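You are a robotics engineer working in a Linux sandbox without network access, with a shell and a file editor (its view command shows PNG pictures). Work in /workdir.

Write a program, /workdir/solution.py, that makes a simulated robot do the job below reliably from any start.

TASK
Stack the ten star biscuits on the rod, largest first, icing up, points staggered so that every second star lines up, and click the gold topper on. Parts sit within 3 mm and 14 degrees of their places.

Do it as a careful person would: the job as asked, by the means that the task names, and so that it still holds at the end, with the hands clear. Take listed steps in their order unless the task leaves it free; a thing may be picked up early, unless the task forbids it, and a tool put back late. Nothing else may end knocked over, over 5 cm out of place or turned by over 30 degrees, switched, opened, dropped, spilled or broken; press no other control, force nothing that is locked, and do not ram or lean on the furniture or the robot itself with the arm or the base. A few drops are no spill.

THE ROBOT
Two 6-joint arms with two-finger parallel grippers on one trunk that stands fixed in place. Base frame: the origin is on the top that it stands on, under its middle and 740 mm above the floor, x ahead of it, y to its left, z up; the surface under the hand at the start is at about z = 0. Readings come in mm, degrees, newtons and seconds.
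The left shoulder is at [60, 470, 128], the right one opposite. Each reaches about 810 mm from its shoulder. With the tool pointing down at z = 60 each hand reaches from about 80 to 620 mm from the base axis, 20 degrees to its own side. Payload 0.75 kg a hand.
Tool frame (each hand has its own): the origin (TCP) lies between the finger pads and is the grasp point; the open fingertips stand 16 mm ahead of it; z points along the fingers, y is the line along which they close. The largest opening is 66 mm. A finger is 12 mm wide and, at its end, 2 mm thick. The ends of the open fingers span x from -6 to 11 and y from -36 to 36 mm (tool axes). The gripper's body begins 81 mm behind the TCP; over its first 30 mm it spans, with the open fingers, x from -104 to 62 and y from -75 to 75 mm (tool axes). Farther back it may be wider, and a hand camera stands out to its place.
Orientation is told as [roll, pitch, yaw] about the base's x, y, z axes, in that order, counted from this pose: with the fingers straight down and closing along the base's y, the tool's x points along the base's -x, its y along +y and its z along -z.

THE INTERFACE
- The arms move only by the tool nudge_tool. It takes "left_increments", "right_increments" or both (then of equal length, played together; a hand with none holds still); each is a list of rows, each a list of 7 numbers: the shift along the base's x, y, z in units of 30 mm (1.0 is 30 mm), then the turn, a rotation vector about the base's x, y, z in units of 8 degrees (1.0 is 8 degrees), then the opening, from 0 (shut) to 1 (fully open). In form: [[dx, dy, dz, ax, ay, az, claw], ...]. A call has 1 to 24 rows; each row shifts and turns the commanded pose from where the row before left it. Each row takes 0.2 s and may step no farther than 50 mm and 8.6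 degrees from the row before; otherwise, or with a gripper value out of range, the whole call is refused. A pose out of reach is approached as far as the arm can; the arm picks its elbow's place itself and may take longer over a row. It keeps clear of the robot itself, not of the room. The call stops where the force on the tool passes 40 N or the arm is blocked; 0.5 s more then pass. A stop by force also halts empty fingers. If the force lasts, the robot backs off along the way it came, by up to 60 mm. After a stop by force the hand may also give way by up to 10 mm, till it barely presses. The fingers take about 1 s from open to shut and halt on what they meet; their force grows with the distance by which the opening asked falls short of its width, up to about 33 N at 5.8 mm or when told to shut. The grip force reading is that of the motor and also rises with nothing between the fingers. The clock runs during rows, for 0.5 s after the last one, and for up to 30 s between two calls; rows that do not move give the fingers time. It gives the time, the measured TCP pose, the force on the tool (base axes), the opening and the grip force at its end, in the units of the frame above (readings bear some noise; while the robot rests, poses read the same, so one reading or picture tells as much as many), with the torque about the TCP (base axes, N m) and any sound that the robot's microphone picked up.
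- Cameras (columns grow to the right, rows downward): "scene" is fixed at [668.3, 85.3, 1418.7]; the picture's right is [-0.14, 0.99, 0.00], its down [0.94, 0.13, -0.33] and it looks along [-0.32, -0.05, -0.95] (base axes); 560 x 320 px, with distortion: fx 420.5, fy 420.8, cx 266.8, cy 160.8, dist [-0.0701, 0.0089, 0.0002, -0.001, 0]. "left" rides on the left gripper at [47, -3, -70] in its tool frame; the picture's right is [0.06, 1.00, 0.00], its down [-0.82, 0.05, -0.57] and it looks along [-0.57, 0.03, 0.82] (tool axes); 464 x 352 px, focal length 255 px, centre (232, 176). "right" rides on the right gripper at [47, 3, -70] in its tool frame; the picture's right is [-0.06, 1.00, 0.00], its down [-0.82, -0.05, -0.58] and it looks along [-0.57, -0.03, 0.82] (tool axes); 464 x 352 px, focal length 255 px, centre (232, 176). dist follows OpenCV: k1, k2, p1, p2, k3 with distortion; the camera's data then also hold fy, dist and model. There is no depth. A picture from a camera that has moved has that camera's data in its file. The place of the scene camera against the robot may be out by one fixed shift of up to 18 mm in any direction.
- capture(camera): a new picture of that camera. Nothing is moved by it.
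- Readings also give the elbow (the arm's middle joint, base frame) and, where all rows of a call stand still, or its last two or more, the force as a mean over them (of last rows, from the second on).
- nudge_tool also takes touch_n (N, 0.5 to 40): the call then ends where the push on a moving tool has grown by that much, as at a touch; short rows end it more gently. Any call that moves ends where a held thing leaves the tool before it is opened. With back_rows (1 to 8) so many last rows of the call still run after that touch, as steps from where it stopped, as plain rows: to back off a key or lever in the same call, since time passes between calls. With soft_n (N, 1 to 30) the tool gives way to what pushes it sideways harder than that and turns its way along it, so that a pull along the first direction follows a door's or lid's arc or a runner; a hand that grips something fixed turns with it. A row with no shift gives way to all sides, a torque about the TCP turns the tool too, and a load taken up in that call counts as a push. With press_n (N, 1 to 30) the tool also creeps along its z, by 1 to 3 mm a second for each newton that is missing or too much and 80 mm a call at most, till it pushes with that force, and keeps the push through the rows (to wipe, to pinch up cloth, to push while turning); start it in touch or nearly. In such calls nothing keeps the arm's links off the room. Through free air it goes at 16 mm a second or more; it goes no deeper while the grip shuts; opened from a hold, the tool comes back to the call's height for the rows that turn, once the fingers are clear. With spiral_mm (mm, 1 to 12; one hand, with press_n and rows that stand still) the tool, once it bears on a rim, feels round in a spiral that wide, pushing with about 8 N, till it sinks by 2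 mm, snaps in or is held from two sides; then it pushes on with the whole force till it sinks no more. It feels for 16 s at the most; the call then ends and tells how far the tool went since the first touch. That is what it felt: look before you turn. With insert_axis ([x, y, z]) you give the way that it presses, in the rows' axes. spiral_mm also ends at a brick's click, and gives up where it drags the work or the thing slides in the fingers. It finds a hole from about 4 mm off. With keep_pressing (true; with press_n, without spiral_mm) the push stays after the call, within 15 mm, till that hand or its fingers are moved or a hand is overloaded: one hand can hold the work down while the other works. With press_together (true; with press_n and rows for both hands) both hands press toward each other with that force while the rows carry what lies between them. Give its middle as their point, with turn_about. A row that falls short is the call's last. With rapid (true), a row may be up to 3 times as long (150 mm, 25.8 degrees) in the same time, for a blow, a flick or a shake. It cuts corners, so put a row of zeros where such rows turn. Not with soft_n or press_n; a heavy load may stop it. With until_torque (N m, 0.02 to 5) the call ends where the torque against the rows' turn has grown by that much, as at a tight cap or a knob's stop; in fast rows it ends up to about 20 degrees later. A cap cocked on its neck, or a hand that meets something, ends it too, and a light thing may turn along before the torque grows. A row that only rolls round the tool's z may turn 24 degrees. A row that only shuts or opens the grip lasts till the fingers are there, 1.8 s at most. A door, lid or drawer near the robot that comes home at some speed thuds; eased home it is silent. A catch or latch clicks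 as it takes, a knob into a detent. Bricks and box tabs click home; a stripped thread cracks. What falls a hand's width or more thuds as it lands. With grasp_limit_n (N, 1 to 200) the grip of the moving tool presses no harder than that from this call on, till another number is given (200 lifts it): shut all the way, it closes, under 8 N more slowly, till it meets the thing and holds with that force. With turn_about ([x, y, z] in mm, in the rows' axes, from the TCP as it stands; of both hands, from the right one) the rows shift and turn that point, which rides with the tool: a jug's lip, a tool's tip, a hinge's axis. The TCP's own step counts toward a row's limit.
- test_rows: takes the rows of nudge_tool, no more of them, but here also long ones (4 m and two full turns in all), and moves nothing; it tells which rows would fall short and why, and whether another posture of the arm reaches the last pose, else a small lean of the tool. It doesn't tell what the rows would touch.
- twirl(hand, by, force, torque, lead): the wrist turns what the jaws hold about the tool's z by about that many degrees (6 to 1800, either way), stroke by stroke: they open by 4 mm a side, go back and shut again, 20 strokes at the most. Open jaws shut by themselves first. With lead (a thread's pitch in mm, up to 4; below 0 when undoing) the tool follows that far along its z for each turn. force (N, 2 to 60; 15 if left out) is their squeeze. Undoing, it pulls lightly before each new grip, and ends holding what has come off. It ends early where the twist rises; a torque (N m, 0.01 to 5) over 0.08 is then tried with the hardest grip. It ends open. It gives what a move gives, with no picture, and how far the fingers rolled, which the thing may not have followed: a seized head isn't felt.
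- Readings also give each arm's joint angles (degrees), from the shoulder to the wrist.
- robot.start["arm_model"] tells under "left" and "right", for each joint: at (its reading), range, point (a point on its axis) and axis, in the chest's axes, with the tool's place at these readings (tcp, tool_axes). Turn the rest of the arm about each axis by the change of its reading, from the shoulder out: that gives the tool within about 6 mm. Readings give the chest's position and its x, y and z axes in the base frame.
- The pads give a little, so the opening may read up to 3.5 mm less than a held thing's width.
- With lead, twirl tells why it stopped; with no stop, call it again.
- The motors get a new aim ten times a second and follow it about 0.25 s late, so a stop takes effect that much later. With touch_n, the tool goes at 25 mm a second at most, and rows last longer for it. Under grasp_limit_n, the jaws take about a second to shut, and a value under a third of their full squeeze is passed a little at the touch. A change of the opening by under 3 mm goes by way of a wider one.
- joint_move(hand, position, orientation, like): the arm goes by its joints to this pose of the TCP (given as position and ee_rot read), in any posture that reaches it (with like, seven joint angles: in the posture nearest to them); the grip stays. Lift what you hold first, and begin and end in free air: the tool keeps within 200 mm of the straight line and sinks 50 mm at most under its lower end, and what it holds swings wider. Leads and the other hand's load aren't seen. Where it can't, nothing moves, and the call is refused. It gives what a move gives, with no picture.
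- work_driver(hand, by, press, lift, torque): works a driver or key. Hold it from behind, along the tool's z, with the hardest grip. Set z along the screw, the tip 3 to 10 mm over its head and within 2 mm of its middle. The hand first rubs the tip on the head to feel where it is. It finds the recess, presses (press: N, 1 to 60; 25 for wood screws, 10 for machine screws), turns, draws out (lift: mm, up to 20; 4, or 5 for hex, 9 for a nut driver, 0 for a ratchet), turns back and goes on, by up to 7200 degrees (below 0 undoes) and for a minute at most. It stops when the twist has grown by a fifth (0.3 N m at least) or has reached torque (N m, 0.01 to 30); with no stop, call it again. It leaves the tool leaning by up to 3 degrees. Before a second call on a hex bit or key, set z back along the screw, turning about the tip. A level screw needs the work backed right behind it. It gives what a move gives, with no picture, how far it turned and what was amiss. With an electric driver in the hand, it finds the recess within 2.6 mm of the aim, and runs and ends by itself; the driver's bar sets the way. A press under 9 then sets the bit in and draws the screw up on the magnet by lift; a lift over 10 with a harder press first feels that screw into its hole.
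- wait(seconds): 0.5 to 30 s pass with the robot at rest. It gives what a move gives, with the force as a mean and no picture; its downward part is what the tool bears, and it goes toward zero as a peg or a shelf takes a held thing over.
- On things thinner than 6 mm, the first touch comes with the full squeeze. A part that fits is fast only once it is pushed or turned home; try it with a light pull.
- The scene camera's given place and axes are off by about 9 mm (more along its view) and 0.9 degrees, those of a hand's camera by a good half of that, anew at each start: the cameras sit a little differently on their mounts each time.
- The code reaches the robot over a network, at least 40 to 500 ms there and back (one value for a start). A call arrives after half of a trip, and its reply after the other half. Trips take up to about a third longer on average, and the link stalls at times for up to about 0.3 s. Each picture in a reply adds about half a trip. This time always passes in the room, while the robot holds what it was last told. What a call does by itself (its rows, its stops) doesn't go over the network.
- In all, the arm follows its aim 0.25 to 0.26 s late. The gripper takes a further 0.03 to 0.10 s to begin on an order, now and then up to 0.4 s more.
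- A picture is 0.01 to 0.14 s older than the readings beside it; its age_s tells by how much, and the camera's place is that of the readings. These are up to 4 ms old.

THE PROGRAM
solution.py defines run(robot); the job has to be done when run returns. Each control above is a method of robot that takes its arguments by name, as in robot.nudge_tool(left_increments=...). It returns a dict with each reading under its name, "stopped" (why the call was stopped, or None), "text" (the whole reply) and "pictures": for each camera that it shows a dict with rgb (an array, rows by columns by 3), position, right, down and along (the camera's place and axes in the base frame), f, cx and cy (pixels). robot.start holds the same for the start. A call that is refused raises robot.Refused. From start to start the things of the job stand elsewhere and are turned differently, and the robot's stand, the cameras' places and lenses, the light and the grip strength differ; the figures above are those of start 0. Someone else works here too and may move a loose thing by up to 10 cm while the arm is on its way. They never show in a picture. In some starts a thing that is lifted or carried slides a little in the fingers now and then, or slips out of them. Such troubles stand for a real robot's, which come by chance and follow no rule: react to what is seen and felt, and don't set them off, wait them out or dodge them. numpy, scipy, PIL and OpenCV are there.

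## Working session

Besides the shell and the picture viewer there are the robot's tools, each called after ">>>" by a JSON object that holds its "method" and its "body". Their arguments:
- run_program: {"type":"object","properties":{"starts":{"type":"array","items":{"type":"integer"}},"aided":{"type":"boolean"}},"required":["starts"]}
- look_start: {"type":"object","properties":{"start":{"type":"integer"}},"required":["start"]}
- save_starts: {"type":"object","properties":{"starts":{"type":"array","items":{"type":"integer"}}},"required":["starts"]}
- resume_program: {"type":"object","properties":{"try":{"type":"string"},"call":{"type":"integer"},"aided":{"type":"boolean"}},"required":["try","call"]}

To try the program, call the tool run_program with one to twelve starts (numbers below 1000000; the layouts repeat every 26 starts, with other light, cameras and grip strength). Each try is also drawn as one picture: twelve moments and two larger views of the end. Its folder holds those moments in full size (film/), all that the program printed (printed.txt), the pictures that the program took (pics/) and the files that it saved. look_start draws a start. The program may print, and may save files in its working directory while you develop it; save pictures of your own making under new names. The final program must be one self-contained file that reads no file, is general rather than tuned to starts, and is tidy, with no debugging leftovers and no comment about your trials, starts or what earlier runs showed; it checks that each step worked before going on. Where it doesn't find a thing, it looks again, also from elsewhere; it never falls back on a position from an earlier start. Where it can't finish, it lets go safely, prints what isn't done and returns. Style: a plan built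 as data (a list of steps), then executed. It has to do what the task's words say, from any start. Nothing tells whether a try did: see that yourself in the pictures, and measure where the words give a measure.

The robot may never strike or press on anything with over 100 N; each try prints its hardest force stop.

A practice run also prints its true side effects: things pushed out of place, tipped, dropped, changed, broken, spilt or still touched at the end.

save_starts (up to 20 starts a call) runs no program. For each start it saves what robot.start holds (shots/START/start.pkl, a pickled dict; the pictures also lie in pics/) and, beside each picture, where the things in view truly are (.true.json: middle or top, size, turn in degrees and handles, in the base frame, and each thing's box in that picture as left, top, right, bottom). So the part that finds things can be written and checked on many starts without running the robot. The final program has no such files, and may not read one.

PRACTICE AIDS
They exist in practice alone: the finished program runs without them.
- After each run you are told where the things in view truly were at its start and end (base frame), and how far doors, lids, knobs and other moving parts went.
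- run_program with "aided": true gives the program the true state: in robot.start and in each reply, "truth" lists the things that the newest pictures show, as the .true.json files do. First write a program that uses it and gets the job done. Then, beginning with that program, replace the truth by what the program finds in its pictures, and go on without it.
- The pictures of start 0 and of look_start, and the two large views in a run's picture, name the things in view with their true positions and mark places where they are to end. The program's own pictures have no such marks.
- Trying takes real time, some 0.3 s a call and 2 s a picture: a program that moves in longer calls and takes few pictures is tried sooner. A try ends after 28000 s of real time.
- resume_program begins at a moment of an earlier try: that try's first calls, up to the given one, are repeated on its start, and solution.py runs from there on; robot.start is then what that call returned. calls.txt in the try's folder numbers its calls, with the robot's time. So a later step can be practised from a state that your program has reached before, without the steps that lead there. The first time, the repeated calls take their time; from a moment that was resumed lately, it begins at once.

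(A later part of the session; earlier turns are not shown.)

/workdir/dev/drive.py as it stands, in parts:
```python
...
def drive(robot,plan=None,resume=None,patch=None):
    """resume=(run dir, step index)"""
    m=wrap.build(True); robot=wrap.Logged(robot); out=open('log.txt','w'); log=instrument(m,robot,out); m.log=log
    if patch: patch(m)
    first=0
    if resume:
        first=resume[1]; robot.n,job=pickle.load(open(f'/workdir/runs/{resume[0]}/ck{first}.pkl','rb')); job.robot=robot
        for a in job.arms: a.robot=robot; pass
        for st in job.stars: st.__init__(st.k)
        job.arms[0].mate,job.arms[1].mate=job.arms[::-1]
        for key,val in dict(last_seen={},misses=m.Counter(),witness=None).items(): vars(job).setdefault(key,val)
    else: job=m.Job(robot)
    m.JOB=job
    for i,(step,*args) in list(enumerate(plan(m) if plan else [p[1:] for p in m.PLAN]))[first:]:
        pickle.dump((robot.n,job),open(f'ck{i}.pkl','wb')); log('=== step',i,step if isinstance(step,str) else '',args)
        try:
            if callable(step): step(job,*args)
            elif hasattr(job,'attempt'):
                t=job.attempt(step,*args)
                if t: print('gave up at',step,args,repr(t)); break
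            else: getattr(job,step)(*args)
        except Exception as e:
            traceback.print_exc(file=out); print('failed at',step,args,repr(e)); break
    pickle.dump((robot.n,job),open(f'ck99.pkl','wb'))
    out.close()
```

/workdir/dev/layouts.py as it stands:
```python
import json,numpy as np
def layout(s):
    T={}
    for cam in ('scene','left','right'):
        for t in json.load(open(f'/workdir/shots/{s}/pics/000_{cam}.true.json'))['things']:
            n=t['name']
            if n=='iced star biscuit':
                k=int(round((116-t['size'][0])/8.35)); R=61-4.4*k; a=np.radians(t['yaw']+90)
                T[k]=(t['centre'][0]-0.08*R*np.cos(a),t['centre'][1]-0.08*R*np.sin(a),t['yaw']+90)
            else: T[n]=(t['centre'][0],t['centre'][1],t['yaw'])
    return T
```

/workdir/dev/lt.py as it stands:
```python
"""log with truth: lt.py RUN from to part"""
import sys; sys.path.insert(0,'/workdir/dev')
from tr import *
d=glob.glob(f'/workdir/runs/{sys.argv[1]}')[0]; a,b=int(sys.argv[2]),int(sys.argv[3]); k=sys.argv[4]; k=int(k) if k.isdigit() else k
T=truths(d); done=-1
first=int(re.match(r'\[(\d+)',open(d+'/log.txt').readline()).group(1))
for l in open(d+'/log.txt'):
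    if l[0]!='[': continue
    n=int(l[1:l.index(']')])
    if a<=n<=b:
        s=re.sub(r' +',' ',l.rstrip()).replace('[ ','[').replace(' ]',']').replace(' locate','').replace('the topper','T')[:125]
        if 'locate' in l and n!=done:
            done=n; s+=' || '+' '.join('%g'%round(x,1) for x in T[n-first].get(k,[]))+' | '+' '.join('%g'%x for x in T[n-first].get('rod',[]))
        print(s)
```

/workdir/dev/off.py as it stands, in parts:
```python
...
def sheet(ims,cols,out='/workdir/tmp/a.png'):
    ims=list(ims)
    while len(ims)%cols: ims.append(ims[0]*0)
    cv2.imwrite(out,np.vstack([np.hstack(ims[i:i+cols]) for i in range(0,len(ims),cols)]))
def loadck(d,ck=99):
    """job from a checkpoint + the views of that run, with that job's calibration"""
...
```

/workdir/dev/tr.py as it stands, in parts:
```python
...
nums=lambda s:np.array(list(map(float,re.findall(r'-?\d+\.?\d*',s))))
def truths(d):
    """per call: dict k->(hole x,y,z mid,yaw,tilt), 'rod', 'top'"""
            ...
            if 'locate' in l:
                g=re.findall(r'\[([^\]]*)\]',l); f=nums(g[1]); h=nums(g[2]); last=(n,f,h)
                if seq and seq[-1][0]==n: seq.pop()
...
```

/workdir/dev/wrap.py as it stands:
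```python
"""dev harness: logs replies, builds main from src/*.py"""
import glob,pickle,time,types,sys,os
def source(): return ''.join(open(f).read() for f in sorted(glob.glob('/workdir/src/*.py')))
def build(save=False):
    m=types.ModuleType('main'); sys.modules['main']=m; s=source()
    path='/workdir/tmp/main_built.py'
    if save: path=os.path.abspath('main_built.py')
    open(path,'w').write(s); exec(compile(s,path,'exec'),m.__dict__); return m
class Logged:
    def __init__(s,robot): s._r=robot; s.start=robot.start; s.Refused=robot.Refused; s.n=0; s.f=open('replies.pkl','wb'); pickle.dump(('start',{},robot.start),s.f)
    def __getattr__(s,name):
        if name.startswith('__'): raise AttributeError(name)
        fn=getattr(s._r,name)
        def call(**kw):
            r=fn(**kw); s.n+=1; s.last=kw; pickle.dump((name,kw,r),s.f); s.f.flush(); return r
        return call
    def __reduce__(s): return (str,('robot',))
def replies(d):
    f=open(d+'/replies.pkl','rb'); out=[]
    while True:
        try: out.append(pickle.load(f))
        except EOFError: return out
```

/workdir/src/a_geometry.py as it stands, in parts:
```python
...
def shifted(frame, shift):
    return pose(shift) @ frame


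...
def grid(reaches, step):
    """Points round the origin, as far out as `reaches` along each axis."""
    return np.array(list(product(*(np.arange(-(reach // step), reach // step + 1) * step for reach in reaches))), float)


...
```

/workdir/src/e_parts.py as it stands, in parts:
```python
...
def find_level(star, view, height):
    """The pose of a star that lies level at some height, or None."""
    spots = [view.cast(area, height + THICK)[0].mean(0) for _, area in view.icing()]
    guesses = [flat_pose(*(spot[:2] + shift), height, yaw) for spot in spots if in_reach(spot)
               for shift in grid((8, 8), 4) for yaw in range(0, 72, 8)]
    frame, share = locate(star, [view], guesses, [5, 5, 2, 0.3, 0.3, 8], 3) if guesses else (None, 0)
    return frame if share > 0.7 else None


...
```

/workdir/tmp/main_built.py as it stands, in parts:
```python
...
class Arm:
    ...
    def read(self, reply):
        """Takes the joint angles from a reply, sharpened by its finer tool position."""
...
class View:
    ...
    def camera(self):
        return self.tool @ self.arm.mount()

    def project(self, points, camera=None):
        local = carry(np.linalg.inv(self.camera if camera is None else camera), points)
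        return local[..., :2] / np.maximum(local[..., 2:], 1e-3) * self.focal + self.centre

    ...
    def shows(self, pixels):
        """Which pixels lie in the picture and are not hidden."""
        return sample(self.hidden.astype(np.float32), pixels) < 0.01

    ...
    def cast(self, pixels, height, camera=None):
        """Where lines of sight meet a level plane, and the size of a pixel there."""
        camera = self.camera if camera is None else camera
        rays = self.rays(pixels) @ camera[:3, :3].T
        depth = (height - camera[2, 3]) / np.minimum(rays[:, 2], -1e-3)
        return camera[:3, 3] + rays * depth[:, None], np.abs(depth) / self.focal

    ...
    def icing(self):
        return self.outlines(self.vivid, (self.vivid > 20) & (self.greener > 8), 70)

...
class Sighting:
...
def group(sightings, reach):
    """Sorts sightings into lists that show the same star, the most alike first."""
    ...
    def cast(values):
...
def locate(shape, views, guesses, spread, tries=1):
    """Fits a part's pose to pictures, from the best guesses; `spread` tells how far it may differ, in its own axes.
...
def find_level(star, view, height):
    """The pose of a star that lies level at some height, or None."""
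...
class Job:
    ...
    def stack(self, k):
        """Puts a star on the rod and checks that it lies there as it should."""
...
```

```bash
cd /workdir && cat > tmp/f4.py <<'EOF'
import sys,time,re; sys.path.insert(0,'/workdir/dev')
from off import *
from tr import truths
for d in sys.argv[1:]:
    L=open(f'runs/{d}/log.txt').read().splitlines()
    job,views=loadck(d); T=truths('runs/'+d)
    res=[]
    for n,v in views.items():
        if n<80 or v.camera[2,3]<230 or v.width<60: continue
        t=T[n]
        if 'rod' not in t: continue
        on=[k for k in range(10) if k in t and np.linalg.norm(t[k][:2]-t['rod'][:2])<6 and abs(t[k][2]-28-12*k)<3]
        if not on: continue
        k=max(on); st=job.stars[k]
        if not v.shows(v.project([[*t[k][:2],st.seat+12]])).all(): continue
        t0=time.process_time(); f=m.find_level(st,v,st.seat)
        res.append(f'{n}:k{k} '+('None' if f is None else '%.0f'%np.linalg.norm(f[:2,3]-t[k][:2]))+' (%.1fs)'%(time.process_time()-t0))
    print(d,*res)
EOF
python tmp/f4.py 047_start3 047_start18 047_start25 047_start19
```

```text
047_start3 468:k9 9 (1.8s) 470:k9 8 (1.8s) 478:k9 9 (2.0s) 481:k9 9 (2.1s) 483:k9 9 (1.8s) 491:k9 8 (0.6s) 505:k9 10 (1.0s) 515:k9 10 (1.8s) 517:k9 9 (2.4s) 528:k9 None (2.6s) 529:k9 None (2.3s) 532:k9 None (2.1s) 535:k9 None (2.4s) 538:k9 None (2.2s) 541:k9 None (2.0s) 544:k9 None (2.1s) 548:k9 None (1.9s) 550:k9 None (1.6s) 552:k9 10 (1.8s) 560:k9 8 (2.8s) 562:k9 9 (2.6s) 569:k9 None (2.7s) 572:k9 9 (2.1s) 578:k9 None (1.9s) 579:k9 None (2.0s) 581:k9 None (1.4s) 583:k9 None (1.7s) 585:k9 None (2.1s) 587:k9 None (2.2s) 590:k9 None (2.1s) 594:k9 None (1.7s) 596:k9 8 (3.0s) 598:k9 8 (2.3s) 600:k9 9 (2.8s) 602:k9 9 (2.8s)
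047_start18 547:k9 None (3.3s) 549:k9 5 (3.1s) 556:k9 None (2.3s) 558:k9 None (2.1s) 560:k9 None (2.1s) 561:k9 None (2.3s) 563:k9 None (2.9s) 565:k9 None (2.2s) 567:k9 None (2.0s) 571:k9 None (2.1s)
047_start25
047_start19 715:k9 9 (2.6s) 717:k9 8 (2.7s) 726:k9 None (2.5s) 728:k9 None (2.5s) 730:k9 None (2.4s) 731:k9 None (2.7s) 733:k9 None (2.5s) 735:k9 None (2.4s) 737:k9 None (2.4s) 741:k9 None (2.3s)
```

```bash
cd /workdir && cat > tmp/f5.py <<'EOF'
import sys,time,re; sys.path.insert(0,'/workdir/dev')
from off import *
from tr import truths
ims=[]
for d,ns in (('047_start18',(547,556,558,560,563,571)),('047_start19',(726,728,731,735,737,741))):
    job,views=loadck(d); T=truths('runs/'+d); st=job.stars[9]
    for n in ns:
        v=views[n]; G=job.room.stack[st]
        f,sh=m.locate(st,[v],[m.shifted(G,x) for x in m.grid((8,8,0),2)],[5,5,2,.3,.3,8])
        spots=[v.cast(a,142)[0].mean(0) for _,a in v.icing()]; e=min(np.linalg.norm(s[:2]-f[:2,3]) for s in spots)
        print(d,n,'share %.2f'%sh,'centroid off %.1f'%e,'dist %.0f'%np.linalg.norm(v.camera[:3,3]-f[:3,3]))
        p=v.project([f[:3,3]])[0].astype(int); im=cv2.copyMakeBorder(v.rgb.astype(np.uint8)[:,:,::-1],100,100,100,100,0)[p[1]+30:p[1]+170,p[0]+30:p[0]+170]
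        ims.append(cv2.resize(im,None,fx=2,fy=2,interpolation=cv2.INTER_CUBIC))
sheet(ims,6)
EOF
python tmp/f5.py
```

```text
047_start18 547 share 0.72 centroid off 0.4 dist 239
047_start18 556 share 0.62 centroid off 1.6 dist 240
047_start18 558 share 0.58 centroid off 1.3 dist 239
047_start18 560 share 0.62 centroid off 2.0 dist 239
047_start18 563 share 0.48 centroid off 4.8 dist 239
047_start18 571 share 0.48 centroid off 5.3 dist 239
047_start19 726 share 0.67 centroid off 3.2 dist 256
047_start19 728 share 0.63 centroid off 2.5 dist 256
047_start19 731 share 0.00 centroid off 42.0 dist 253
047_start19 735 share 0.00 centroid off 42.1 dist 252
047_start19 737 share 0.00 centroid off 42.0 dist 252
047_start19 741 share 0.00 centroid off 41.3 dist 252
```

View /workdir/tmp/a.png

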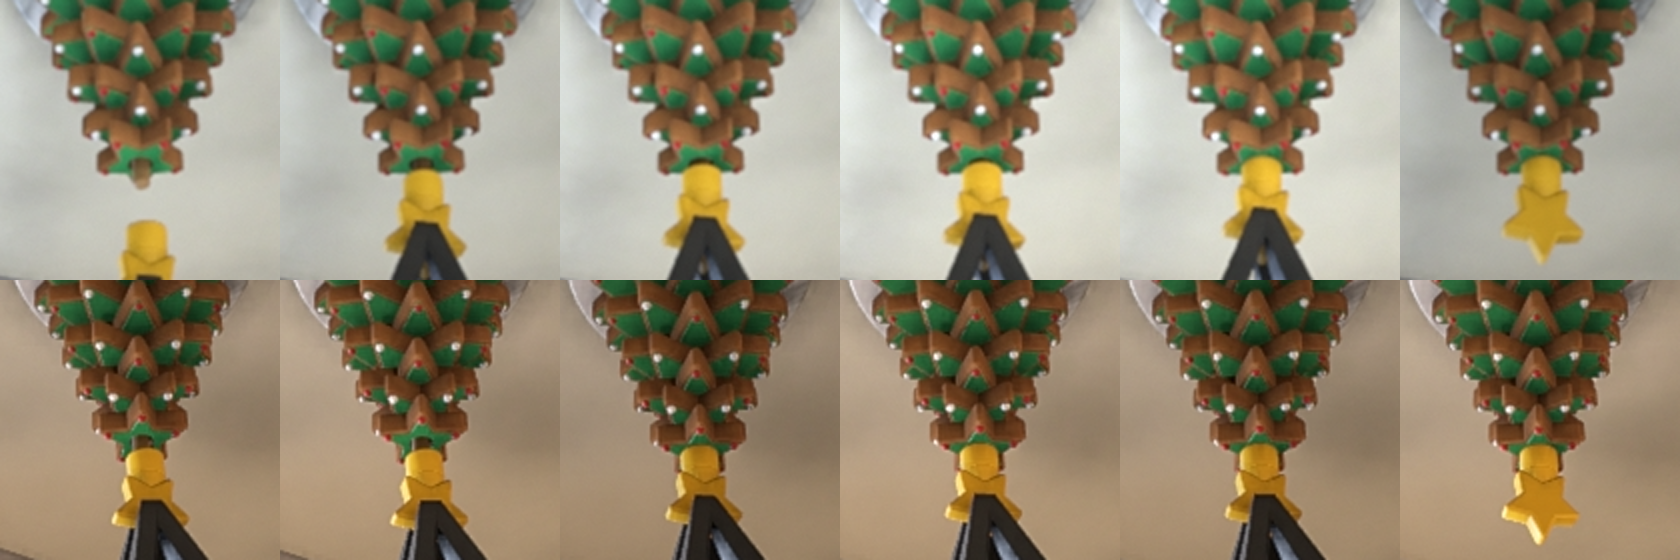

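```bash
cd /workdir && sed -i 's/return frame if share > 0.7 else None/return frame if share > 0.65 else None/' src/e_parts.py && cat > solution.py <<'EOF'
import sys; sys.path.insert(0,'/workdir/dev'); import drive
def run(robot): drive.drive(robot,patch=lambda m:setattr(m,'TRIES',7))
EOF
df -h /workdir | tail -1; du -sh runs
```

```text
/dev/vda        252G  7.0G   75G   9% /
5.4G	runs
```

>>> {"method": "run_program", "body": {"starts": [0,1,3,4,5,6,8,10,21,25], "aided": true}}

```text
start 0: the program ran to its end; ended at 754 s after 482 calls; force stops 0; side effects: none; picture: runs/048_start0/film.png
truly, at the start (base frame, mm): biscuit tree stand middle [200.0, -87.0, 77.0], turned -86.0 degrees; iced star biscuit middle [484.0, -401.0, 6.0], turned 91.0 degrees; iced star biscuit middle [317.0, 77.0, 6.0], turned 42.0 degrees; iced star biscuit middle [341.0, 425.0, 6.0], turned -68.0 degrees; iced star biscuit middle [461.0, -251.0, 6.0], turned 82.0 degrees; iced star biscuit middle [315.0, 236.0, 6.0], turned -167.0 degrees; iced star biscuit middle [342.0, -280.0, 6.0], turned 93.0 degrees; iced star biscuit middle [522.0, -59.0, 6.0], turned 62.0 degrees; iced star biscuit middle [344.0, -176.0, 6.0], turned 177.0 degrees; iced star biscuit middle [419.0, -45.0, 6.0], turned -62.0 degrees; iced star biscuit middle [458.0, -142.0, 6.0], turned 166.0 degrees; star topper middle [305.0, -42.0, 23.0], turned 88.0 degrees
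truly, at the end (base frame, mm): biscuit tree stand middle [201.0, -91.0, 77.0], turned -85.0 degrees; iced star biscuit middle [197.0, -95.0, 28.0], turned 131.0 degrees; iced star biscuit middle [199.0, -87.0, 40.0], turned 25.0 degrees; iced star biscuit middle [205.0, -90.0, 52.0], turned -84.0 degrees; iced star biscuit middle [197.0, -91.0, 64.0], turned 96.0 degrees; iced star biscuit middle [202.0, -95.0, 76.0], turned -156.0 degrees; iced star biscuit middle [198.0, -92.0, 88.0], turned 96.0 degrees; iced star biscuit middle [199.0, -93.0, 100.0], turned 132.0 degrees; iced star biscuit middle [201.0, -94.0, 112.0], turned 168.0 degrees; iced star biscuit middle [204.0, -91.0, 124.0], turned -84.0 degrees; iced star biscuit middle [201.0, -93.0, 136.0], turned 168.0 degrees; star topper middle [201.0, -91.0, 166.0], turned 105.0 degrees; separator plate middle [180.0, 800.0, 24.0], turned -90.0 degrees

start 1: the program ran to its end; ended at 920 s after 495 calls; force stops 0; side effects: none; picture: runs/048_start1/film.png
truly, at the start (base frame, mm): biscuit tree stand middle [263.0, 5.0, 77.0], turned 15.0 degrees; iced star biscuit middle [304.0, -345.0, 6.0], turned 157.0 degrees; iced star biscuit middle [212.0, 190.0, 6.0], turned -32.0 degrees; iced star biscuit middle [488.0, 380.0, 6.0], turned 16.0 degrees; iced star biscuit middle [490.0, -117.0, 6.0], turned 128.0 degrees; iced star biscuit middle [289.0, 383.0, 6.0], turned -109.0 degrees; iced star biscuit middle [101.0, -31.0, 6.0], turned 10.0 degrees; iced star biscuit middle [447.0, 87.0, 6.0], turned 127.0 degrees; iced star biscuit middle [170.0, -178.0, 6.0], turned 68.0 degrees; iced star biscuit middle [430.0, 272.0, 6.0], turned -100.0 degrees; iced star biscuit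 middle [344.0, 244.0, 6.0], turned 4.0 degrees; star topper middle [-30.0, 93.0, 23.0], turned -89.0 degrees
truly, at the end (base frame, mm): biscuit tree stand middle [263.0, 2.0, 77.0], turned 16.0 degrees; iced star biscuit middle [266.0, -3.0, 28.0], turned -156.0 degrees; iced star biscuit middle [268.0, 5.0, 40.0], turned -49.0 degrees; iced star biscuit middle [265.0, 7.0, 52.0], turned -13.0 degrees; iced star biscuit middle [259.0, 2.0, 64.0], turned 96.0 degrees; iced star biscuit middle [265.0, -1.0, 76.0], turned -156.0 degrees; iced star biscuit middle [266.0, 5.0, 88.0], turned -48.0 degrees; iced star biscuit middle [261.0, 1.0, 100.0], turned 132.0 degrees; iced star biscuit middle [262.0, 5.0, 112.0], turned 24.0 degrees; iced star biscuit middle [264.0, 1.0, 124.0], turned -156.0 degrees; iced star biscuit middle [263.0, 5.0, 136.0], turned 24.0 degrees; star topper middle [263.0, 2.0, 166.0], turned -60.0 degrees

start 3: the program ran to its end; ended at 829 s after 507 calls; force stops 0; side effects: none; picture: runs/048_start3/film.png
truly, at the start (base frame, mm): biscuit tree stand middle [185.0, 23.0, 77.0], turned 35.0 degrees; iced star biscuit middle [116.0, -271.0, 6.0], turned -100.0 degrees; iced star biscuit middle [321.0, 460.0, 6.0], turned -76.0 degrees; iced star biscuit middle [446.0, 295.0, 6.0], turned -125.0 degrees; iced star biscuit middle [521.0, -113.0, 6.0], turned -3.0 degrees; iced star biscuit middle [265.0, 264.0, 6.0], turned -176.0 degrees; iced star biscuit middle [346.0, -169.0, 6.0], turned -139.0 degrees; iced star biscuit middle [512.0, 56.0, 6.0], turned 71.0 degrees; iced star biscuit middle [282.0, -407.0, 6.0], turned -112.0 degrees; iced star biscuit middle [400.0, -65.0, 6.0], turned -21.0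 degrees; iced star biscuit middle [403.0, -312.0, 6.0], turned 47.0 degrees; star topper middle [256.0, -207.0, 23.0], turned -47.0 degrees
truly, at the end (base frame, mm): biscuit tree stand middle [183.0, 26.0, 77.0], turned 36.0 degrees; iced star biscuit middle [179.0, 29.0, 28.0], turned 40.0 degrees; iced star biscuit middle [188.0, 27.0, 40.0], turned -69.0 degrees; iced star biscuit middle [183.0, 22.0, 52.0], turned -177.0 degrees; iced star biscuit middle [179.0, 27.0, 64.0], turned 75.0 degrees; iced star biscuit middle [179.0, 25.0, 76.0], turned 111.0 degrees; iced star biscuit middle [186.0, 26.0, 88.0], turned -69.0 degrees; iced star biscuit middle [181.0, 28.0, 100.0], turned 39.0 degrees; iced star biscuit middle [183.0, 28.0, 112.0], turned 3.0 degrees; iced star biscuit middle [184.0, 27.0, 124.0], turned -36.0 degrees; iced star biscuit middle [182.0, 25.0, 136.0], turned 147.0 degrees; star topper middle [183.0, 26.0, 166.0], turned -104.0 degrees
236 star 5 is not where it was
420 no arm reaches star 10
430 star 10 is not where it was

start 4: the program ran to its end; ended at 886 s after 514 calls; force stops 0; side effects: none; picture: runs/048_start4/film.png
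truly, at the start (base frame, mm): biscuit tree stand middle [210.0, -28.0, 77.0], turned -8.0 degrees; iced star biscuit middle [83.0, -193.0, 6.0], turned 173.0 degrees; iced star biscuit middle [280.0, 143.0, 6.0], turned -152.0 degrees; iced star biscuit middle [460.0, 311.0, 6.0], turned 34.0 degrees; iced star biscuit middle [486.0, -70.0, 6.0], turned -110.0 degrees; iced star biscuit middle [134.0, 346.0, 6.0], turned 2.0 degrees; iced star biscuit middle [333.0, -356.0, 6.0], turned 98.0 degrees; iced star biscuit middle [504.0, 179.0, 6.0], turned 28.0 degrees; iced star biscuit middle [196.0, -241.0, 6.0], turned 170.0 degrees; iced star biscuit middle [368.0, -58.0, 6.0], turned 4.0 degrees; iced star biscuit middle [417.0, 77.0, 6.0], turned 159.0 degrees; star topper middle [187.0, -176.0, 23.0], turned 154.0 degrees
truly, at the end (base frame, mm): biscuit tree stand middle [209.0, -28.0, 77.0], turned -8.0 degrees; iced star biscuit middle [209.0, -33.0, 28.0], turned -179.0 degrees; iced star biscuit middle [212.0, -31.0, 40.0], turned -143.0 degrees; iced star biscuit middle [212.0, -23.0, 52.0], turned -35.0 degrees; iced star biscuit middle [213.0, -27.0, 64.0], turned -71.0 degrees; iced star biscuit middle [209.0, -31.0, 76.0], turned -179.0 degrees; iced star biscuit middle [207.0, -31.0, 88.0], turned 146.0 degrees; iced star biscuit middle [211.0, -25.0, 100.0], turned -33.0 degrees; iced star biscuit middle [211.0, -30.0, 112.0], turned -140.0 degrees; iced star biscuit middle [210.0, -25.0, 124.0], turned -31.0 degrees; iced star biscuit middle [208.0, -29.0, 136.0], turned 146.0 degrees; star topper middle [209.0, -28.0, 166.0], turned 74.0 degrees
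247 star 5 is not in the hand as it was

start 5: the program ran to its end; ended at 765 s after 462 calls; force stops 0; side effects: none; picture: runs/048_start5/film.png
truly, at the start (base frame, mm): biscuit tree stand middle [198.0, -62.0, 77.0], turned -96.0 degrees; iced star biscuit middle [238.0, -452.0, 6.0], turned -41.0 degrees; iced star biscuit middle [180.0, 109.0, 6.0], turned 123.0 degrees; iced star biscuit middle [250.0, 403.0, 6.0], turned 71.0 degrees; iced star biscuit middle [510.0, -118.0, 6.0], turned 151.0 degrees; iced star biscuit middle [55.0, 270.0, 6.0], turned 42.0 degrees; iced star biscuit middle [370.0, -141.0, 6.0], turned 149.0 degrees; iced star biscuit middle [451.0, 68.0, 6.0], turned 48.0 degrees; iced star biscuit middle [438.0, -290.0, 6.0], turned -116.0 degrees; iced star biscuit middle [326.0, 232.0, 6.0], turned 26.0 degrees; iced star biscuit middle [319.0, 66.0, 6.0], turned -96.0 degrees; star topper middle [194.0, -271.0, 23.0], turned 97.0 degrees
truly, at the end (base frame, mm): biscuit tree stand middle [197.0, -64.0, 77.0], turned -96.0 degrees; iced star biscuit middle [191.0, -65.0, 28.0], turned 98.0 degrees; iced star biscuit middle [193.0, -68.0, 40.0], turned 134.0 degrees; iced star biscuit middle [201.0, -65.0, 52.0], turned -118.0 degrees; iced star biscuit middle [199.0, -67.0, 64.0], turned -154.0 degrees; iced star biscuit middle [200.0, -61.0, 76.0], turned -46.0 degrees; iced star biscuit middle [198.0, -67.0, 88.0], turned -154.0 degrees; iced star biscuit middle [196.0, -61.0, 100.0], turned 26.0 degrees; iced star biscuit middle [199.0, -63.0, 112.0], turned -82.0 degrees; iced star biscuit middle [199.0, -62.0, 124.0], turned -46.0 degrees; iced star biscuit middle [198.0, -64.0, 136.0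], turned -82.0 degrees; star topper middle [197.0, -64.0, 166.0], turned 74.0 degrees

start 6: the program ran to its end; ended at 1500 s after 812 calls; force stops 0; side effects: none; picture: runs/048_start6/film.png
truly, at the start (base frame, mm): biscuit tree stand middle [251.0, 28.0, 77.0], turned -54.0 degrees; iced star biscuit middle [39.0, -306.0, 6.0], turned 106.0 degrees; iced star biscuit middle [324.0, 225.0, 6.0], turned -177.0 degrees; iced star biscuit middle [501.0, 98.0, 6.0], turned 45.0 degrees; iced star biscuit middle [274.0, -176.0, 6.0], turned 126.0 degrees; iced star biscuit middle [177.0, 345.0, 6.0], turned -84.0 degrees; iced star biscuit middle [448.0, -322.0, 6.0], turned -67.0 degrees; iced star biscuit middle [406.0, -105.0, 6.0], turned 98.0 degrees; iced star biscuit middle [221.0, -473.0, 6.0], turned -95.0 degrees; iced star biscuit middle [214.0, 220.0, 6.0], turned -116.0 degrees; iced star biscuit middle [91.0, -18.0, 6.0], turned -98.0 degrees; star topper middle [86.0, 180.0, 23.0], turned 160.0 degrees
truly, at the end (base frame, mm): biscuit tree stand middle [251.0, 28.0, 77.0], turned -54.0 degrees; iced star biscuit middle [441.0, 15.0, 6.0], turned 145.0 degrees; iced star biscuit middle [324.0, 225.0, 6.0], turned -177.0 degrees; iced star biscuit middle [501.0, 98.0, 6.0], turned 45.0 degrees; iced star biscuit middle [274.0, -176.0, 6.0], turned 126.0 degrees; iced star biscuit middle [177.0, 345.0, 6.0], turned -84.0 degrees; iced star biscuit middle [448.0, -322.0, 6.0], turned -67.0 degrees; iced star biscuit middle [406.0, -105.0, 6.0], turned 98.0 degrees; iced star biscuit middle [221.0, -473.0, 6.0], turned -95.0 degrees; iced star biscuit middle [214.0, 220.0, 6.0], turned -116.0 degrees; iced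 star biscuit middle [91.0, -18.0, 6.0], turned -98.0 degrees; star topper middle [86.0, 180.0, 23.0], turned 160.0 degrees
78 the right arm was stopped: stopped in row 20 (right hand): the held thing left the tool; the commanded pose is now the measured one
202 star 1 is nowhere to be seen
324 star 1 is nowhere to be seen
446 star 1 is nowhere to be seen
568 star 1 is nowhere to be seen
690 star 1 is nowhere to be seen
812 star 1 is nowhere to be seen
gave up at stack [0] Trouble('star 1 is nowhere to be seen')

start 8: the program ran to its end; ended at 924 s after 584 calls; force stops 0; side effects: none; picture: runs/048_start8/film.png
truly, at the start (base frame, mm): biscuit tree stand middle [328.0, -113.0, 77.0], turned 163.0 degrees; iced star biscuit middle [107.0, -118.0, 6.0], turned 0.0 degrees; iced star biscuit middle [335.0, 56.0, 6.0], turned -87.0 degrees; iced star biscuit middle [471.0, 122.0, 6.0], turned -158.0 degrees; iced star biscuit middle [520.0, -310.0, 6.0], turned -32.0 degrees; iced star biscuit middle [161.0, 260.0, 6.0], turned -127.0 degrees; iced star biscuit middle [178.0, -342.0, 6.0], turned 80.0 degrees; iced star biscuit middle [523.0, -122.0, 6.0], turned -40.0 degrees; iced star biscuit middle [310.0, -317.0, 6.0], turned 129.0 degrees; iced star biscuit middle [348.0, 290.0, 6.0], turned 52.0 degrees; iced star biscuit middle [487.0, 12.0, 6.0], turned 15.0 degrees; star topper middle [190.0, 93.0, 23.0], turned -56.0 degrees
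truly, at the end (base frame, mm): biscuit tree stand middle [327.0, -113.0, 77.0], turned 163.0 degrees; iced star biscuit middle [332.0, -111.0, 28.0], turned -73.0 degrees; iced star biscuit middle [332.0, -114.0, 40.0], turned -109.0 degrees; iced star biscuit middle [330.0, -116.0, 52.0], turned -145.0 degrees; iced star biscuit middle [325.0, -110.0, 64.0], turned 35.0 degrees; iced star biscuit middle [325.0, -116.0, 76.0], turned 143.0 degrees; iced star biscuit middle [330.0, -110.0, 88.0], turned -38.0 degrees; iced star biscuit middle [328.0, -109.0, 100.0], turned -2.0 degrees; iced star biscuit middle [327.0, -116.0, 112.0], turned 178.0 degrees; iced star biscuit middle [327.0, -111.0, 124.0], turned -2.0 degrees; iced star biscuit middle [326.0, -111.0, 136.0], turned 35.0 degrees; star topper middle [327.0, -113.0, 166.0], turned -120.0 degrees
76 the right arm was stopped: stopped in row 8 (right hand): the held thing left the tool; the commanded pose is now the measured one
272 star 5 is not in the hand as it was
461 star 9 does not go onto the rod
472 star 9 has to be gripped anew

start 10: the program ran to its end; ended at 1007 s after 505 calls; force stops 0; side effects: none; picture: runs/048_start10/film.png
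truly, at the start (base frame, mm): biscuit tree stand middle [264.0, -29.0, 77.0], turned -92.0 degrees; iced star biscuit middle [53.0, -279.0, 6.0], turned 133.0 degrees; iced star biscuit middle [182.0, 195.0, 6.0], turned -71.0 degrees; iced star biscuit middle [417.0, 314.0, 6.0], turned -8.0 degrees; iced star biscuit middle [470.0, -211.0, 6.0], turned 51.0 degrees; iced star biscuit middle [224.0, 342.0, 6.0], turned 174.0 degrees; iced star biscuit middle [550.0, -20.0, 6.0], turned -14.0 degrees; iced star biscuit middle [396.0, -34.0, 6.0], turned 83.0 degrees; iced star biscuit middle [376.0, -326.0, 6.0], turned 14.0 degrees; iced star biscuit middle [378.0, 99.0, 6.0], turned -58.0 degrees; iced star biscuit middle [279.0, -170.0, 6.0], turned -81.0 degrees; star topper middle [248.0, -230.0, 23.0], turned 115.0 degrees
truly, at the end (base frame, mm): biscuit tree stand middle [263.0, -29.0, 77.0], turned -92.0 degrees; iced star biscuit middle [259.0, -33.0, 28.0], turned 127.0 degrees; iced star biscuit middle [267.0, -32.0, 40.0], turned -124.0 degrees; iced star biscuit middle [268.0, -29.0, 52.0], turned -88.0 degrees; iced star biscuit middle [259.0, -29.0, 64.0], turned 92.0 degrees; iced star biscuit middle [260.0, -31.0, 76.0], turned 128.0 degrees; iced star biscuit middle [266.0, -28.0, 88.0], turned -52.0 degrees; iced star biscuit middle [261.0, -31.0, 100.0], turned 128.0 degrees; iced star biscuit middle [263.0, -27.0, 112.0], turned 17.0 degrees; iced star biscuit middle [265.0, -29.0, 124.0], turned -88.0 degrees; iced star biscuit middle [265.0, -31.0, 136.0], turned -124.0 degrees; star topper middle [264.0, -29.0, 166.0], turned 60.0 degrees
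116 star 2 is not where it was

start 21: the program ran to its end; ended at 1139 s after 664 calls; force stops 0; side effects: none; picture: runs/048_start21/film.png
truly, at the start (base frame, mm): biscuit tree stand middle [302.0, -60.0, 77.0], turned -93.0 degrees; iced star biscuit middle [588.0, -368.0, 6.0], turned -133.0 degrees; iced star biscuit middle [295.0, 146.0, 6.0], turned 111.0 degrees; iced star biscuit middle [545.0, 198.0, 6.0], turned 52.0 degrees; iced star biscuit middle [217.0, -266.0, 6.0], turned 61.0 degrees; iced star biscuit middle [123.0, 343.0, 6.0], turned -22.0 degrees; iced star biscuit middle [440.0, -190.0, 6.0], turned 21.0 degrees; iced star biscuit middle [427.0, 157.0, 6.0], turned 90.0 degrees; iced star biscuit middle [393.0, -389.0, 6.0], turned -153.0 degrees; iced star biscuit middle [253.0, 280.0, 6.0], turned -93.0 degrees; star topper middle [95.0, 10.0, 23.0], turned -134.0 degrees
truly, at the end (base frame, mm): biscuit tree stand middle [299.0, -66.0, 77.0], turned -96.0 degrees; iced star biscuit middle [295.0, -62.0, 28.0], turned 44.0 degrees; iced star biscuit middle [294.0, -65.0, 40.0], turned 79.0 degrees; iced star biscuit middle [301.0, -62.0, 52.0], turned -29.0 degrees; iced star biscuit middle [298.0, -62.0, 64.0], turned 8.0 degrees; iced star biscuit middle [295.0, -67.0, 76.0], turned 116.0 degrees; iced star biscuit middle [299.0, -63.0, 88.0], turned 8.0 degrees; iced star biscuit middle [297.0, -64.0, 100.0], turned 44.0 degrees; iced star biscuit middle [301.0, -68.0, 112.0], turned -136.0 degrees; iced star biscuit middle [301.0, -66.0, 124.0], turned -101.0 degrees; iced star biscuit middle [298.0, -64.0, 136.0], turned 9.0 degrees; star topper middle [299.0, -66.0, 166.0], turned -119.0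 degrees; separator plate middle [180.0, 800.0, 24.0], turned -90.0 degrees
54 star 1 is not where it was
206 star 2 is not staggered
568 star 10 does not go onto the rod
579 star 10 has to be gripped anew

start 25: the program ran to its end; ended at 875 s after 483 calls; force stops 0; side effects: none; picture: runs/048_start25/film.png
truly, at the start (base frame, mm): biscuit tree stand middle [165.0, 78.0, 77.0], turned -95.0 degrees; iced star biscuit middle [34.0, -299.0, 6.0], turned 101.0 degrees; iced star biscuit middle [172.0, 261.0, 6.0], turned -30.0 degrees; iced star biscuit middle [376.0, 371.0, 6.0], turned -84.0 degrees; iced star biscuit middle [297.0, -123.0, 6.0], turned -143.0 degrees; iced star biscuit middle [204.0, 504.0, 6.0], turned -160.0 degrees; iced star biscuit middle [106.0, -165.0, 6.0], turned 107.0 degrees; iced star biscuit middle [414.0, 254.0, 6.0], turned 19.0 degrees; iced star biscuit middle [241.0, -265.0, 6.0], turned -158.0 degrees; iced star biscuit middle [449.0, -67.0, 6.0], turned -126.0 degrees; iced star biscuit middle [324.0, 53.0, 6.0], turned 24.0 degrees; star topper middle [298.0, 160.0, 23.0], turned -141.0 degrees
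truly, at the end (base frame, mm): biscuit tree stand middle [136.0, 125.0, 77.0], turned -96.0 degrees; iced star biscuit middle [140.0, 123.0, 28.0], turned -115.0 degrees; iced star biscuit middle [137.0, 131.0, 40.0], turned -8.0 degrees; iced star biscuit middle [135.0, 121.0, 52.0], turned 172.0 degrees; iced star biscuit middle [138.0, 121.0, 64.0], turned -152.0 degrees; iced star biscuit middle [139.0, 124.0, 76.0], turned -117.0 degrees; iced star biscuit middle [134.0, 123.0, 88.0], turned 135.0 degrees; iced star biscuit middle [138.0, 127.0, 100.0], turned -44.0 degrees; iced star biscuit middle [137.0, 123.0, 112.0], turned -152.0 degrees; iced star biscuit middle [137.0, 127.0, 124.0], turned -44.0 degrees; iced star biscuit middle [133.0, 127.0, 136.0], turned 64.0 degrees; star topper middle [136.0, 125.0, 166.0], turned -105.0 degrees
```

```bash
cd /workdir; python - <<'EOF'
import sys; sys.path.insert(0,'/workdir/dev')
from tr import *
T=truths('runs/048_start25'); last=None
for n,t in enumerate(T):
    if 'rod' in t:
        if last is None or np.linalg.norm(t['rod'][:2]-last[:2])>1.5: print(n,t['rod'],'prev seen',ln if last is not None else None); last=t['rod']
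        ln=n
EOF
python dev/lt.py 048_start6 64 80 0; python dev/lt.py 048_start8 64 80 0
```

```text
0 [165.  78.  77. -95.   0.] prev seen None
17 [136. 126.  77. -96.   0.] prev seen 16
91 [135. 124.  78. -96.   1.] prev seen 90
472 [136. 127.  77. -96.   1.] prev seen 471
475 [136. 125.  77. -96.   0.] prev seen 474
[66] centre err [-1.1 -1.6 3.1 -0.4 1. -0.1] q [58. -1. 143. 27. 72. -154.]
[67] plunge 3.0 err [1.9 0.4 -1.9 0.8 -0.4 -0.2] F [-0.1 -5.5 11.1]
[68] glide z=27.0 err [-0.4 -0.4 0. -0. -0.1 0.3] F [6.1 10. -3.6]
[69] star 1 [53.6 -304.7 -0.4 -0.1 0.1 -162.8] 1.00 in hand [15.9 0.3 -28.4 0.1 3. 0.6] w 65.9 || 44.7 -304.6 6 197 0 | 251 28 77 -54 0
[70] glide z=23.8 err [1.2 -0.4 2. 0.1 0.1 -0.7] F [-2.8 -8.6 16.8]
[71] glide z=23.8 err [3.5 -0.5 -0.9 0.1 -0.5 0.2] F [-10. -9.5 12.6]
[72] star 1 [54.6 -303.9 -0.5 -0.1 0.1 -162.7] 0.98 in hand [16.9 -0. -24.5 -0.1 3.4 -0.1] w 66.0 || 45.7 -303.6 6 197 0 | 251 28 77 -54 0
[73] grip 0.0 -> 65.8 24.4
[74] glide z=68.5 err [-2.6 0.5 -1.6 -0.1 0.5 -0.2] F [-0.1 -0.1 -9.3]
[75] star 1 [54. -304.5 44.4 0.5 -0.5 -163.1] 0.10 in hand [21.4 -0.4 -23.9 -0.4 3.6 -0.2] w 65.7 || 51.7 -302.6 43 197 15 | 251 28 77 -54 0
[75] star 1 [60.8 -302.7 37.1 4.6 -13.6 -163.3] 0.97 in hand [14. -0.1 -30.8 -0.5 17.4 -0.4] w 65.7
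[76] glide z=75.0 err [0.1 0.1 0.2 0. -0.1 -0.] F [0.6 -0.5 -9.6]
[77] star 1 [62.7 -302.2 45.5 5.1 -15.4 -163.3] 0.97 in hand [11.8 -0.1 -30.4 -0.4 19.3 -0.4] w 65.7 || 52.7 -301.6 50 197 17 | 251 28 77 -54 0
[78] HEARD thud
[78] HEARD thud
[78] TROUBLE the right arm was stopped: stopped in row 20 (right hand): the held thing left the tool; the commanded pose is n
[79] grip 0.0 -> 0.0 18.2
[80] grip 66.0 -> 66.0 0.1
[64] plunge -4.5 err [0.1 -0.3 4.5 1. 0.6 -0.9] F [0.1 -2.5 4.6]
[65] star 1 [109.9 -122.7 1.2 0.1 0. 18.2] 0.98 in hand [7.6 0.7 -37.1 -0.9 13.4 1.] w 66.3 || 107 -122.9 6 90 0 | 328 -113 77 163 0
[66] centre err [0.1 1.8 4.2 1.2 0.5 -0.4] q [104. 9. 128. -49. 53. 125.]
[67] plunge 3.0 err [0.4 -0.7 -2. 0.2 0.5 -0.3] F [0.6 -2.6 7.5]
[68] glide z=28.4 err [1.1 -0.2 -0.4 -0. 0. -0.1] F [0.3 -0.6 -6.6]
[69] star 1 [109.2 -123.2 1.2 0.1 0. 18.1] 0.95 in hand [15.6 0. -27.7 0.1 3. -0.] w 66.3 || 106 -122.9 6 90 0 | 328 -113 77 163 0
[70] glide z=25.4 err [1.4 0.2 2.2 0.2 -0.1 -0.1] F [3.7 2.5 10.9]
[71] glide z=25.4 err [0.7 -0.5 0.7 -0. -0.3 -0.1] F [4.1 1.5 11.6]
[72] star 1 [105.5 -124.9 1.2 0.1 0. 17.8] 0.98 in hand [16.8 0. -25.9 0.1 3.3 -0.2] w 66.3 || 103 -123.9 6 90 0 | 328 -113 77 163 0
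[73] grip 0.0 -> 65.3 27.1
[74] glide z=69.4 err [-3.6 -1.5 -3.6 -0.6 0.4 -0.1] F [-0.6 1.5 -10.]
[75] star 1 [102.5 -127.8 41.3 -0.6 -0.1 17.7] 0.94 in hand [17. -0. -25.5 0.1 2.9 -0.2] w 65.3 || 99 -126.9 47 90 1 | 328 -113 77 163 0
[76] TROUBLE the right arm was stopped: stopped in row 8 (right hand): the held thing left the tool; the commanded pose is no
[77] grip 0.0 -> 0.0 22.3
[78] grip 66.0 -> 65.8 0.1
[79] grip 0.0 -> 0.0 20.9
[80] grip 0.0 -> 0.0 22.4
```

```bash
cd /workdir && python - <<'EOF'
import sys; sys.path.insert(0,'/workdir/dev')
from off import *
from tr import truths
job,views=loadck('048_start6'); T=truths('runs/048_start6')
p=np.array([441,15,6.]); c=[]
for n,v in views.items():
    if 80<n<210 and v.shows(v.project([p])).all(): c.append((np.linalg.norm(v.camera[:3,3]-p),n))
c.sort(); print(c[:8]); print(T[c[0][1]].get(0))
ims=[]
for _,n in c[:4]:
    im=views[n].rgb.astype(np.uint8)[:,:,::-1].copy(); cv2.putText(im,str(n),(5,18),0,.6,(0,0,255),2); ims.append(im)
sheet(ims,4)
EOF
```

```text
[(np.float64(286.37004233212986), 96), (np.float64(336.5806982068226), 145), (np.float64(342.60418699113006), 155), (np.float64(356.6215313850357), 168), (np.float64(359.404802150452), 158), (np.float64(366.59735889187937), 209), (np.float64(369.0231030091234), 87), (np.float64(380.7900492691988), 100)]
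[443.8  19.    6.  235.  180. ]
```

View /workdir/tmp/a.png

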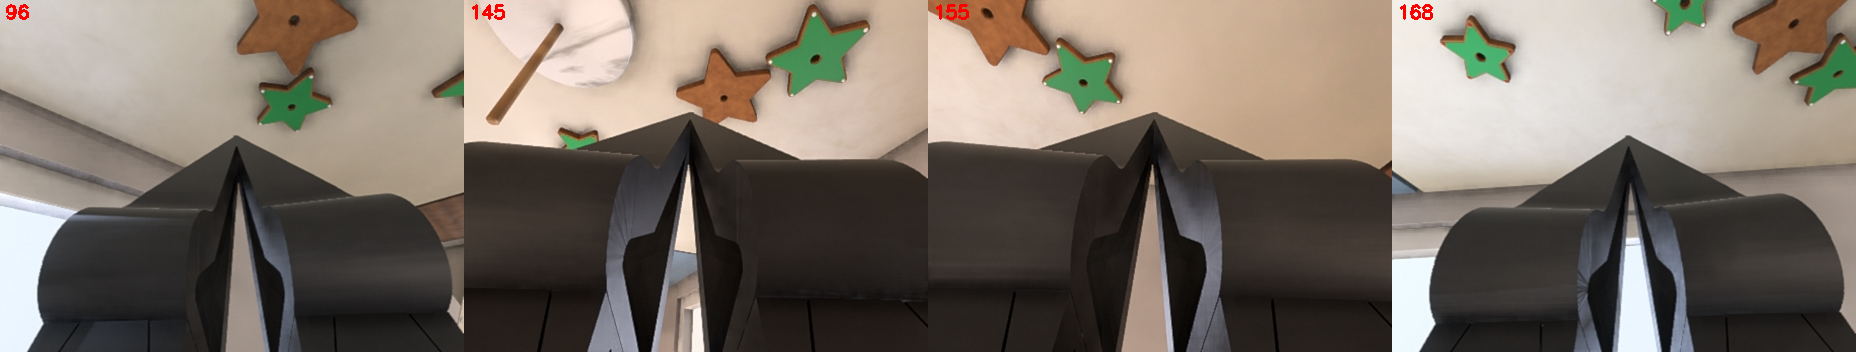

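```bash
cd /workdir && cat > tmp/w2.py <<'EOF'
import sys,re,glob; sys.path.insert(0,'/workdir/dev')
from tr import *
for d in sorted(glob.glob('runs/04[3-9]*')):
    L=open(d+'/log.txt').read().splitlines(); step=None; ev=[]; hold=None; prev=None
    for i,l in enumerate(L):
        if not l.startswith('['): continue
        n=int(l[1:l.index(']')])
        if '=== step' in l: step=int(l.split()[3])-1
        if ' grip 0.0' in l: hold=n; prev=None
        if ' grip ' in l and ' grip 0.0' not in l: hold=None
        if 'PROBE' in l or 'LINEUP' in l: hold=None
        if 'left the tool' in l: ev.append(f'OUT(k{step} n{n} +{n-(hold or 0)} row {re.search(r"row (\d+)",l).group(1)})')
        if hold and 'locate' in l:
            g=re.findall(r'\[([^\]]*)\]',l); sh=float(l.split(']')[2].split()[0]); h=nums(g[2])
            if sh>.6:
                if prev is None and abs(h[4]-{0:3}.get(step,h[4]))>5: ev.append(f'k{step}:first{h[4]:.0f}')
                if prev is not None and (np.abs(h[:3]-prev[:3]).max()>2 or abs(h[4]-prev[4])>4): ev.append(f'k{step}:n{n}:d{(h[0]-prev[0]):.0f},{(h[2]-prev[2]):.0f},p{h[4]-prev[4]:.0f}')
                prev=h
    print(d[5:],*ev)
EOF
python tmp/w2.py
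```

```text
043_start0 OUT(k3 n190 +1 row 9) k5:n286:d-0,1,p-4 k8:n399:d1,2,p-5 k9:n431:d0,2,p-6
043_start10
043_start21 k3:n233:d0,2,p-5 k6:n382:d0,2,p-5 k9:n513:d3,-2,p-2
043_start3 k0:first-13 k0:n101:d0,1,p-6 k0:first14 k0:n137:d5,24,p-0 k0:n139:d2,8,p-0 k0:n144:d9,9,p-11 k0:n150:d0,2,p-0 k0:n168:d2,4,p-10 k0:first-10 k0:first41 k0:n209:d4,-4,p0 k0:n211:d2,-2,p0 OUT(k0 n267 +33 row 11)
043_start4 k0:n91:d2,4,p-9 k0:first-8 k0:n156:d2,4,p-10 k0:first-7 k3:n340:d2,6,p-16
043_start5 k0:n83:d2,4,p-11 k0:first-9 k0:first15 k0:n139:d4,41,p-1 k0:n141:d2,6,p-0 k0:n148:d10,8,p-11 k0:n151:d1,3,p0 k0:n169:d1,3,p-7 k0:first-11
043_start6 OUT(k0 n72 +1 row 9) k0:first16 k0:n85:d16,38,p-1 k0:n87:d-2,8,p2 k0:n94:d9,8,p-13 k0:n97:d1,3,p-0 k0:n114:d1,2,p-6 k1:n168:d1,5,p-12 k8:n516:d1,1,p-4 k10:n594:d-2,1,p0
043_start8 k0:n86:d1,2,p-5 k1:n135:d-0,1,p-5
044_start3 k1:n153:d2,1,p-6
045_start1
045_start11 k10:n464:d-2,-1,p5
045_start12 OUT(k1 n123 +3 row 10)
045_start13 OUT(k0 n71 +4 row 12)
045_start14 k1:n124:d3,-1,p-1
045_start15 k7:n359:d-2,1,p-2
045_start16 k2:n203:d1,2,p-7 k10:n521:d3,-5,p-1 k10:n545:d2,-5,p0 k10:n573:d2,-6,p1
045_start17
045_start7 k2:n165:d2,1,p-5
045_start9
046_start17
047_start16
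047_start18
047_start19 k10:n656:d1,-4,p-0
047_start2 k10:n580:d1,-5,p-0
047_start20 k6:n336:d-1,1,p-4
047_start22
047_start23
047_start24 k2:n160:d1,1,p-4
047_start25
047_start3 k6:n326:d1,2,p-6 k7:n364:d-0,2,p-9 k10:n552:d0,2,p-4 k10:n555:d2,-7,p-0 k10:n557:d2,-2,p-1 k10:n602:d-2,1,p7
048_start0 k10:n455:d12,-46,p-0 k10:n458:d75,-67,p20
048_start1 k10:n470:d1,-47,p-0 k10:n473:d96,-78,p11
048_start10 k10:n481:d102,-108,p26
048_start21 k0:first11 k0:n64:d-0,15,p3 k0:n79:d9,13,p-12 k10:n636:d13,-44,p1 k10:n640:d66,-53,p34
048_start25 k10:n455:d13,-45,p-0 k10:n458:d95,-86,p26
048_start3 k0:n74:d-1,-2,p-2 k10:n483:d16,-40,p-1 k10:n486:d88,-102,p29
048_start4 k10:n488:d110,-133,p27
048_start5 k10:n437:d9,-51,p0 k10:n440:d104,-88,p26
048_start6 k0:first17 k0:n77:d-2,0,p2 OUT(k0 n78 +5 row 20)
048_start8 OUT(k0 n76 +3 row 8) k0:first15 k0:n91:d7,30,p-1 k0:n93:d2,10,p0 k0:n99:d8,8,p-11 k10:n556:d20,-39,p-1 k10:n559:d78,-64,p29
```

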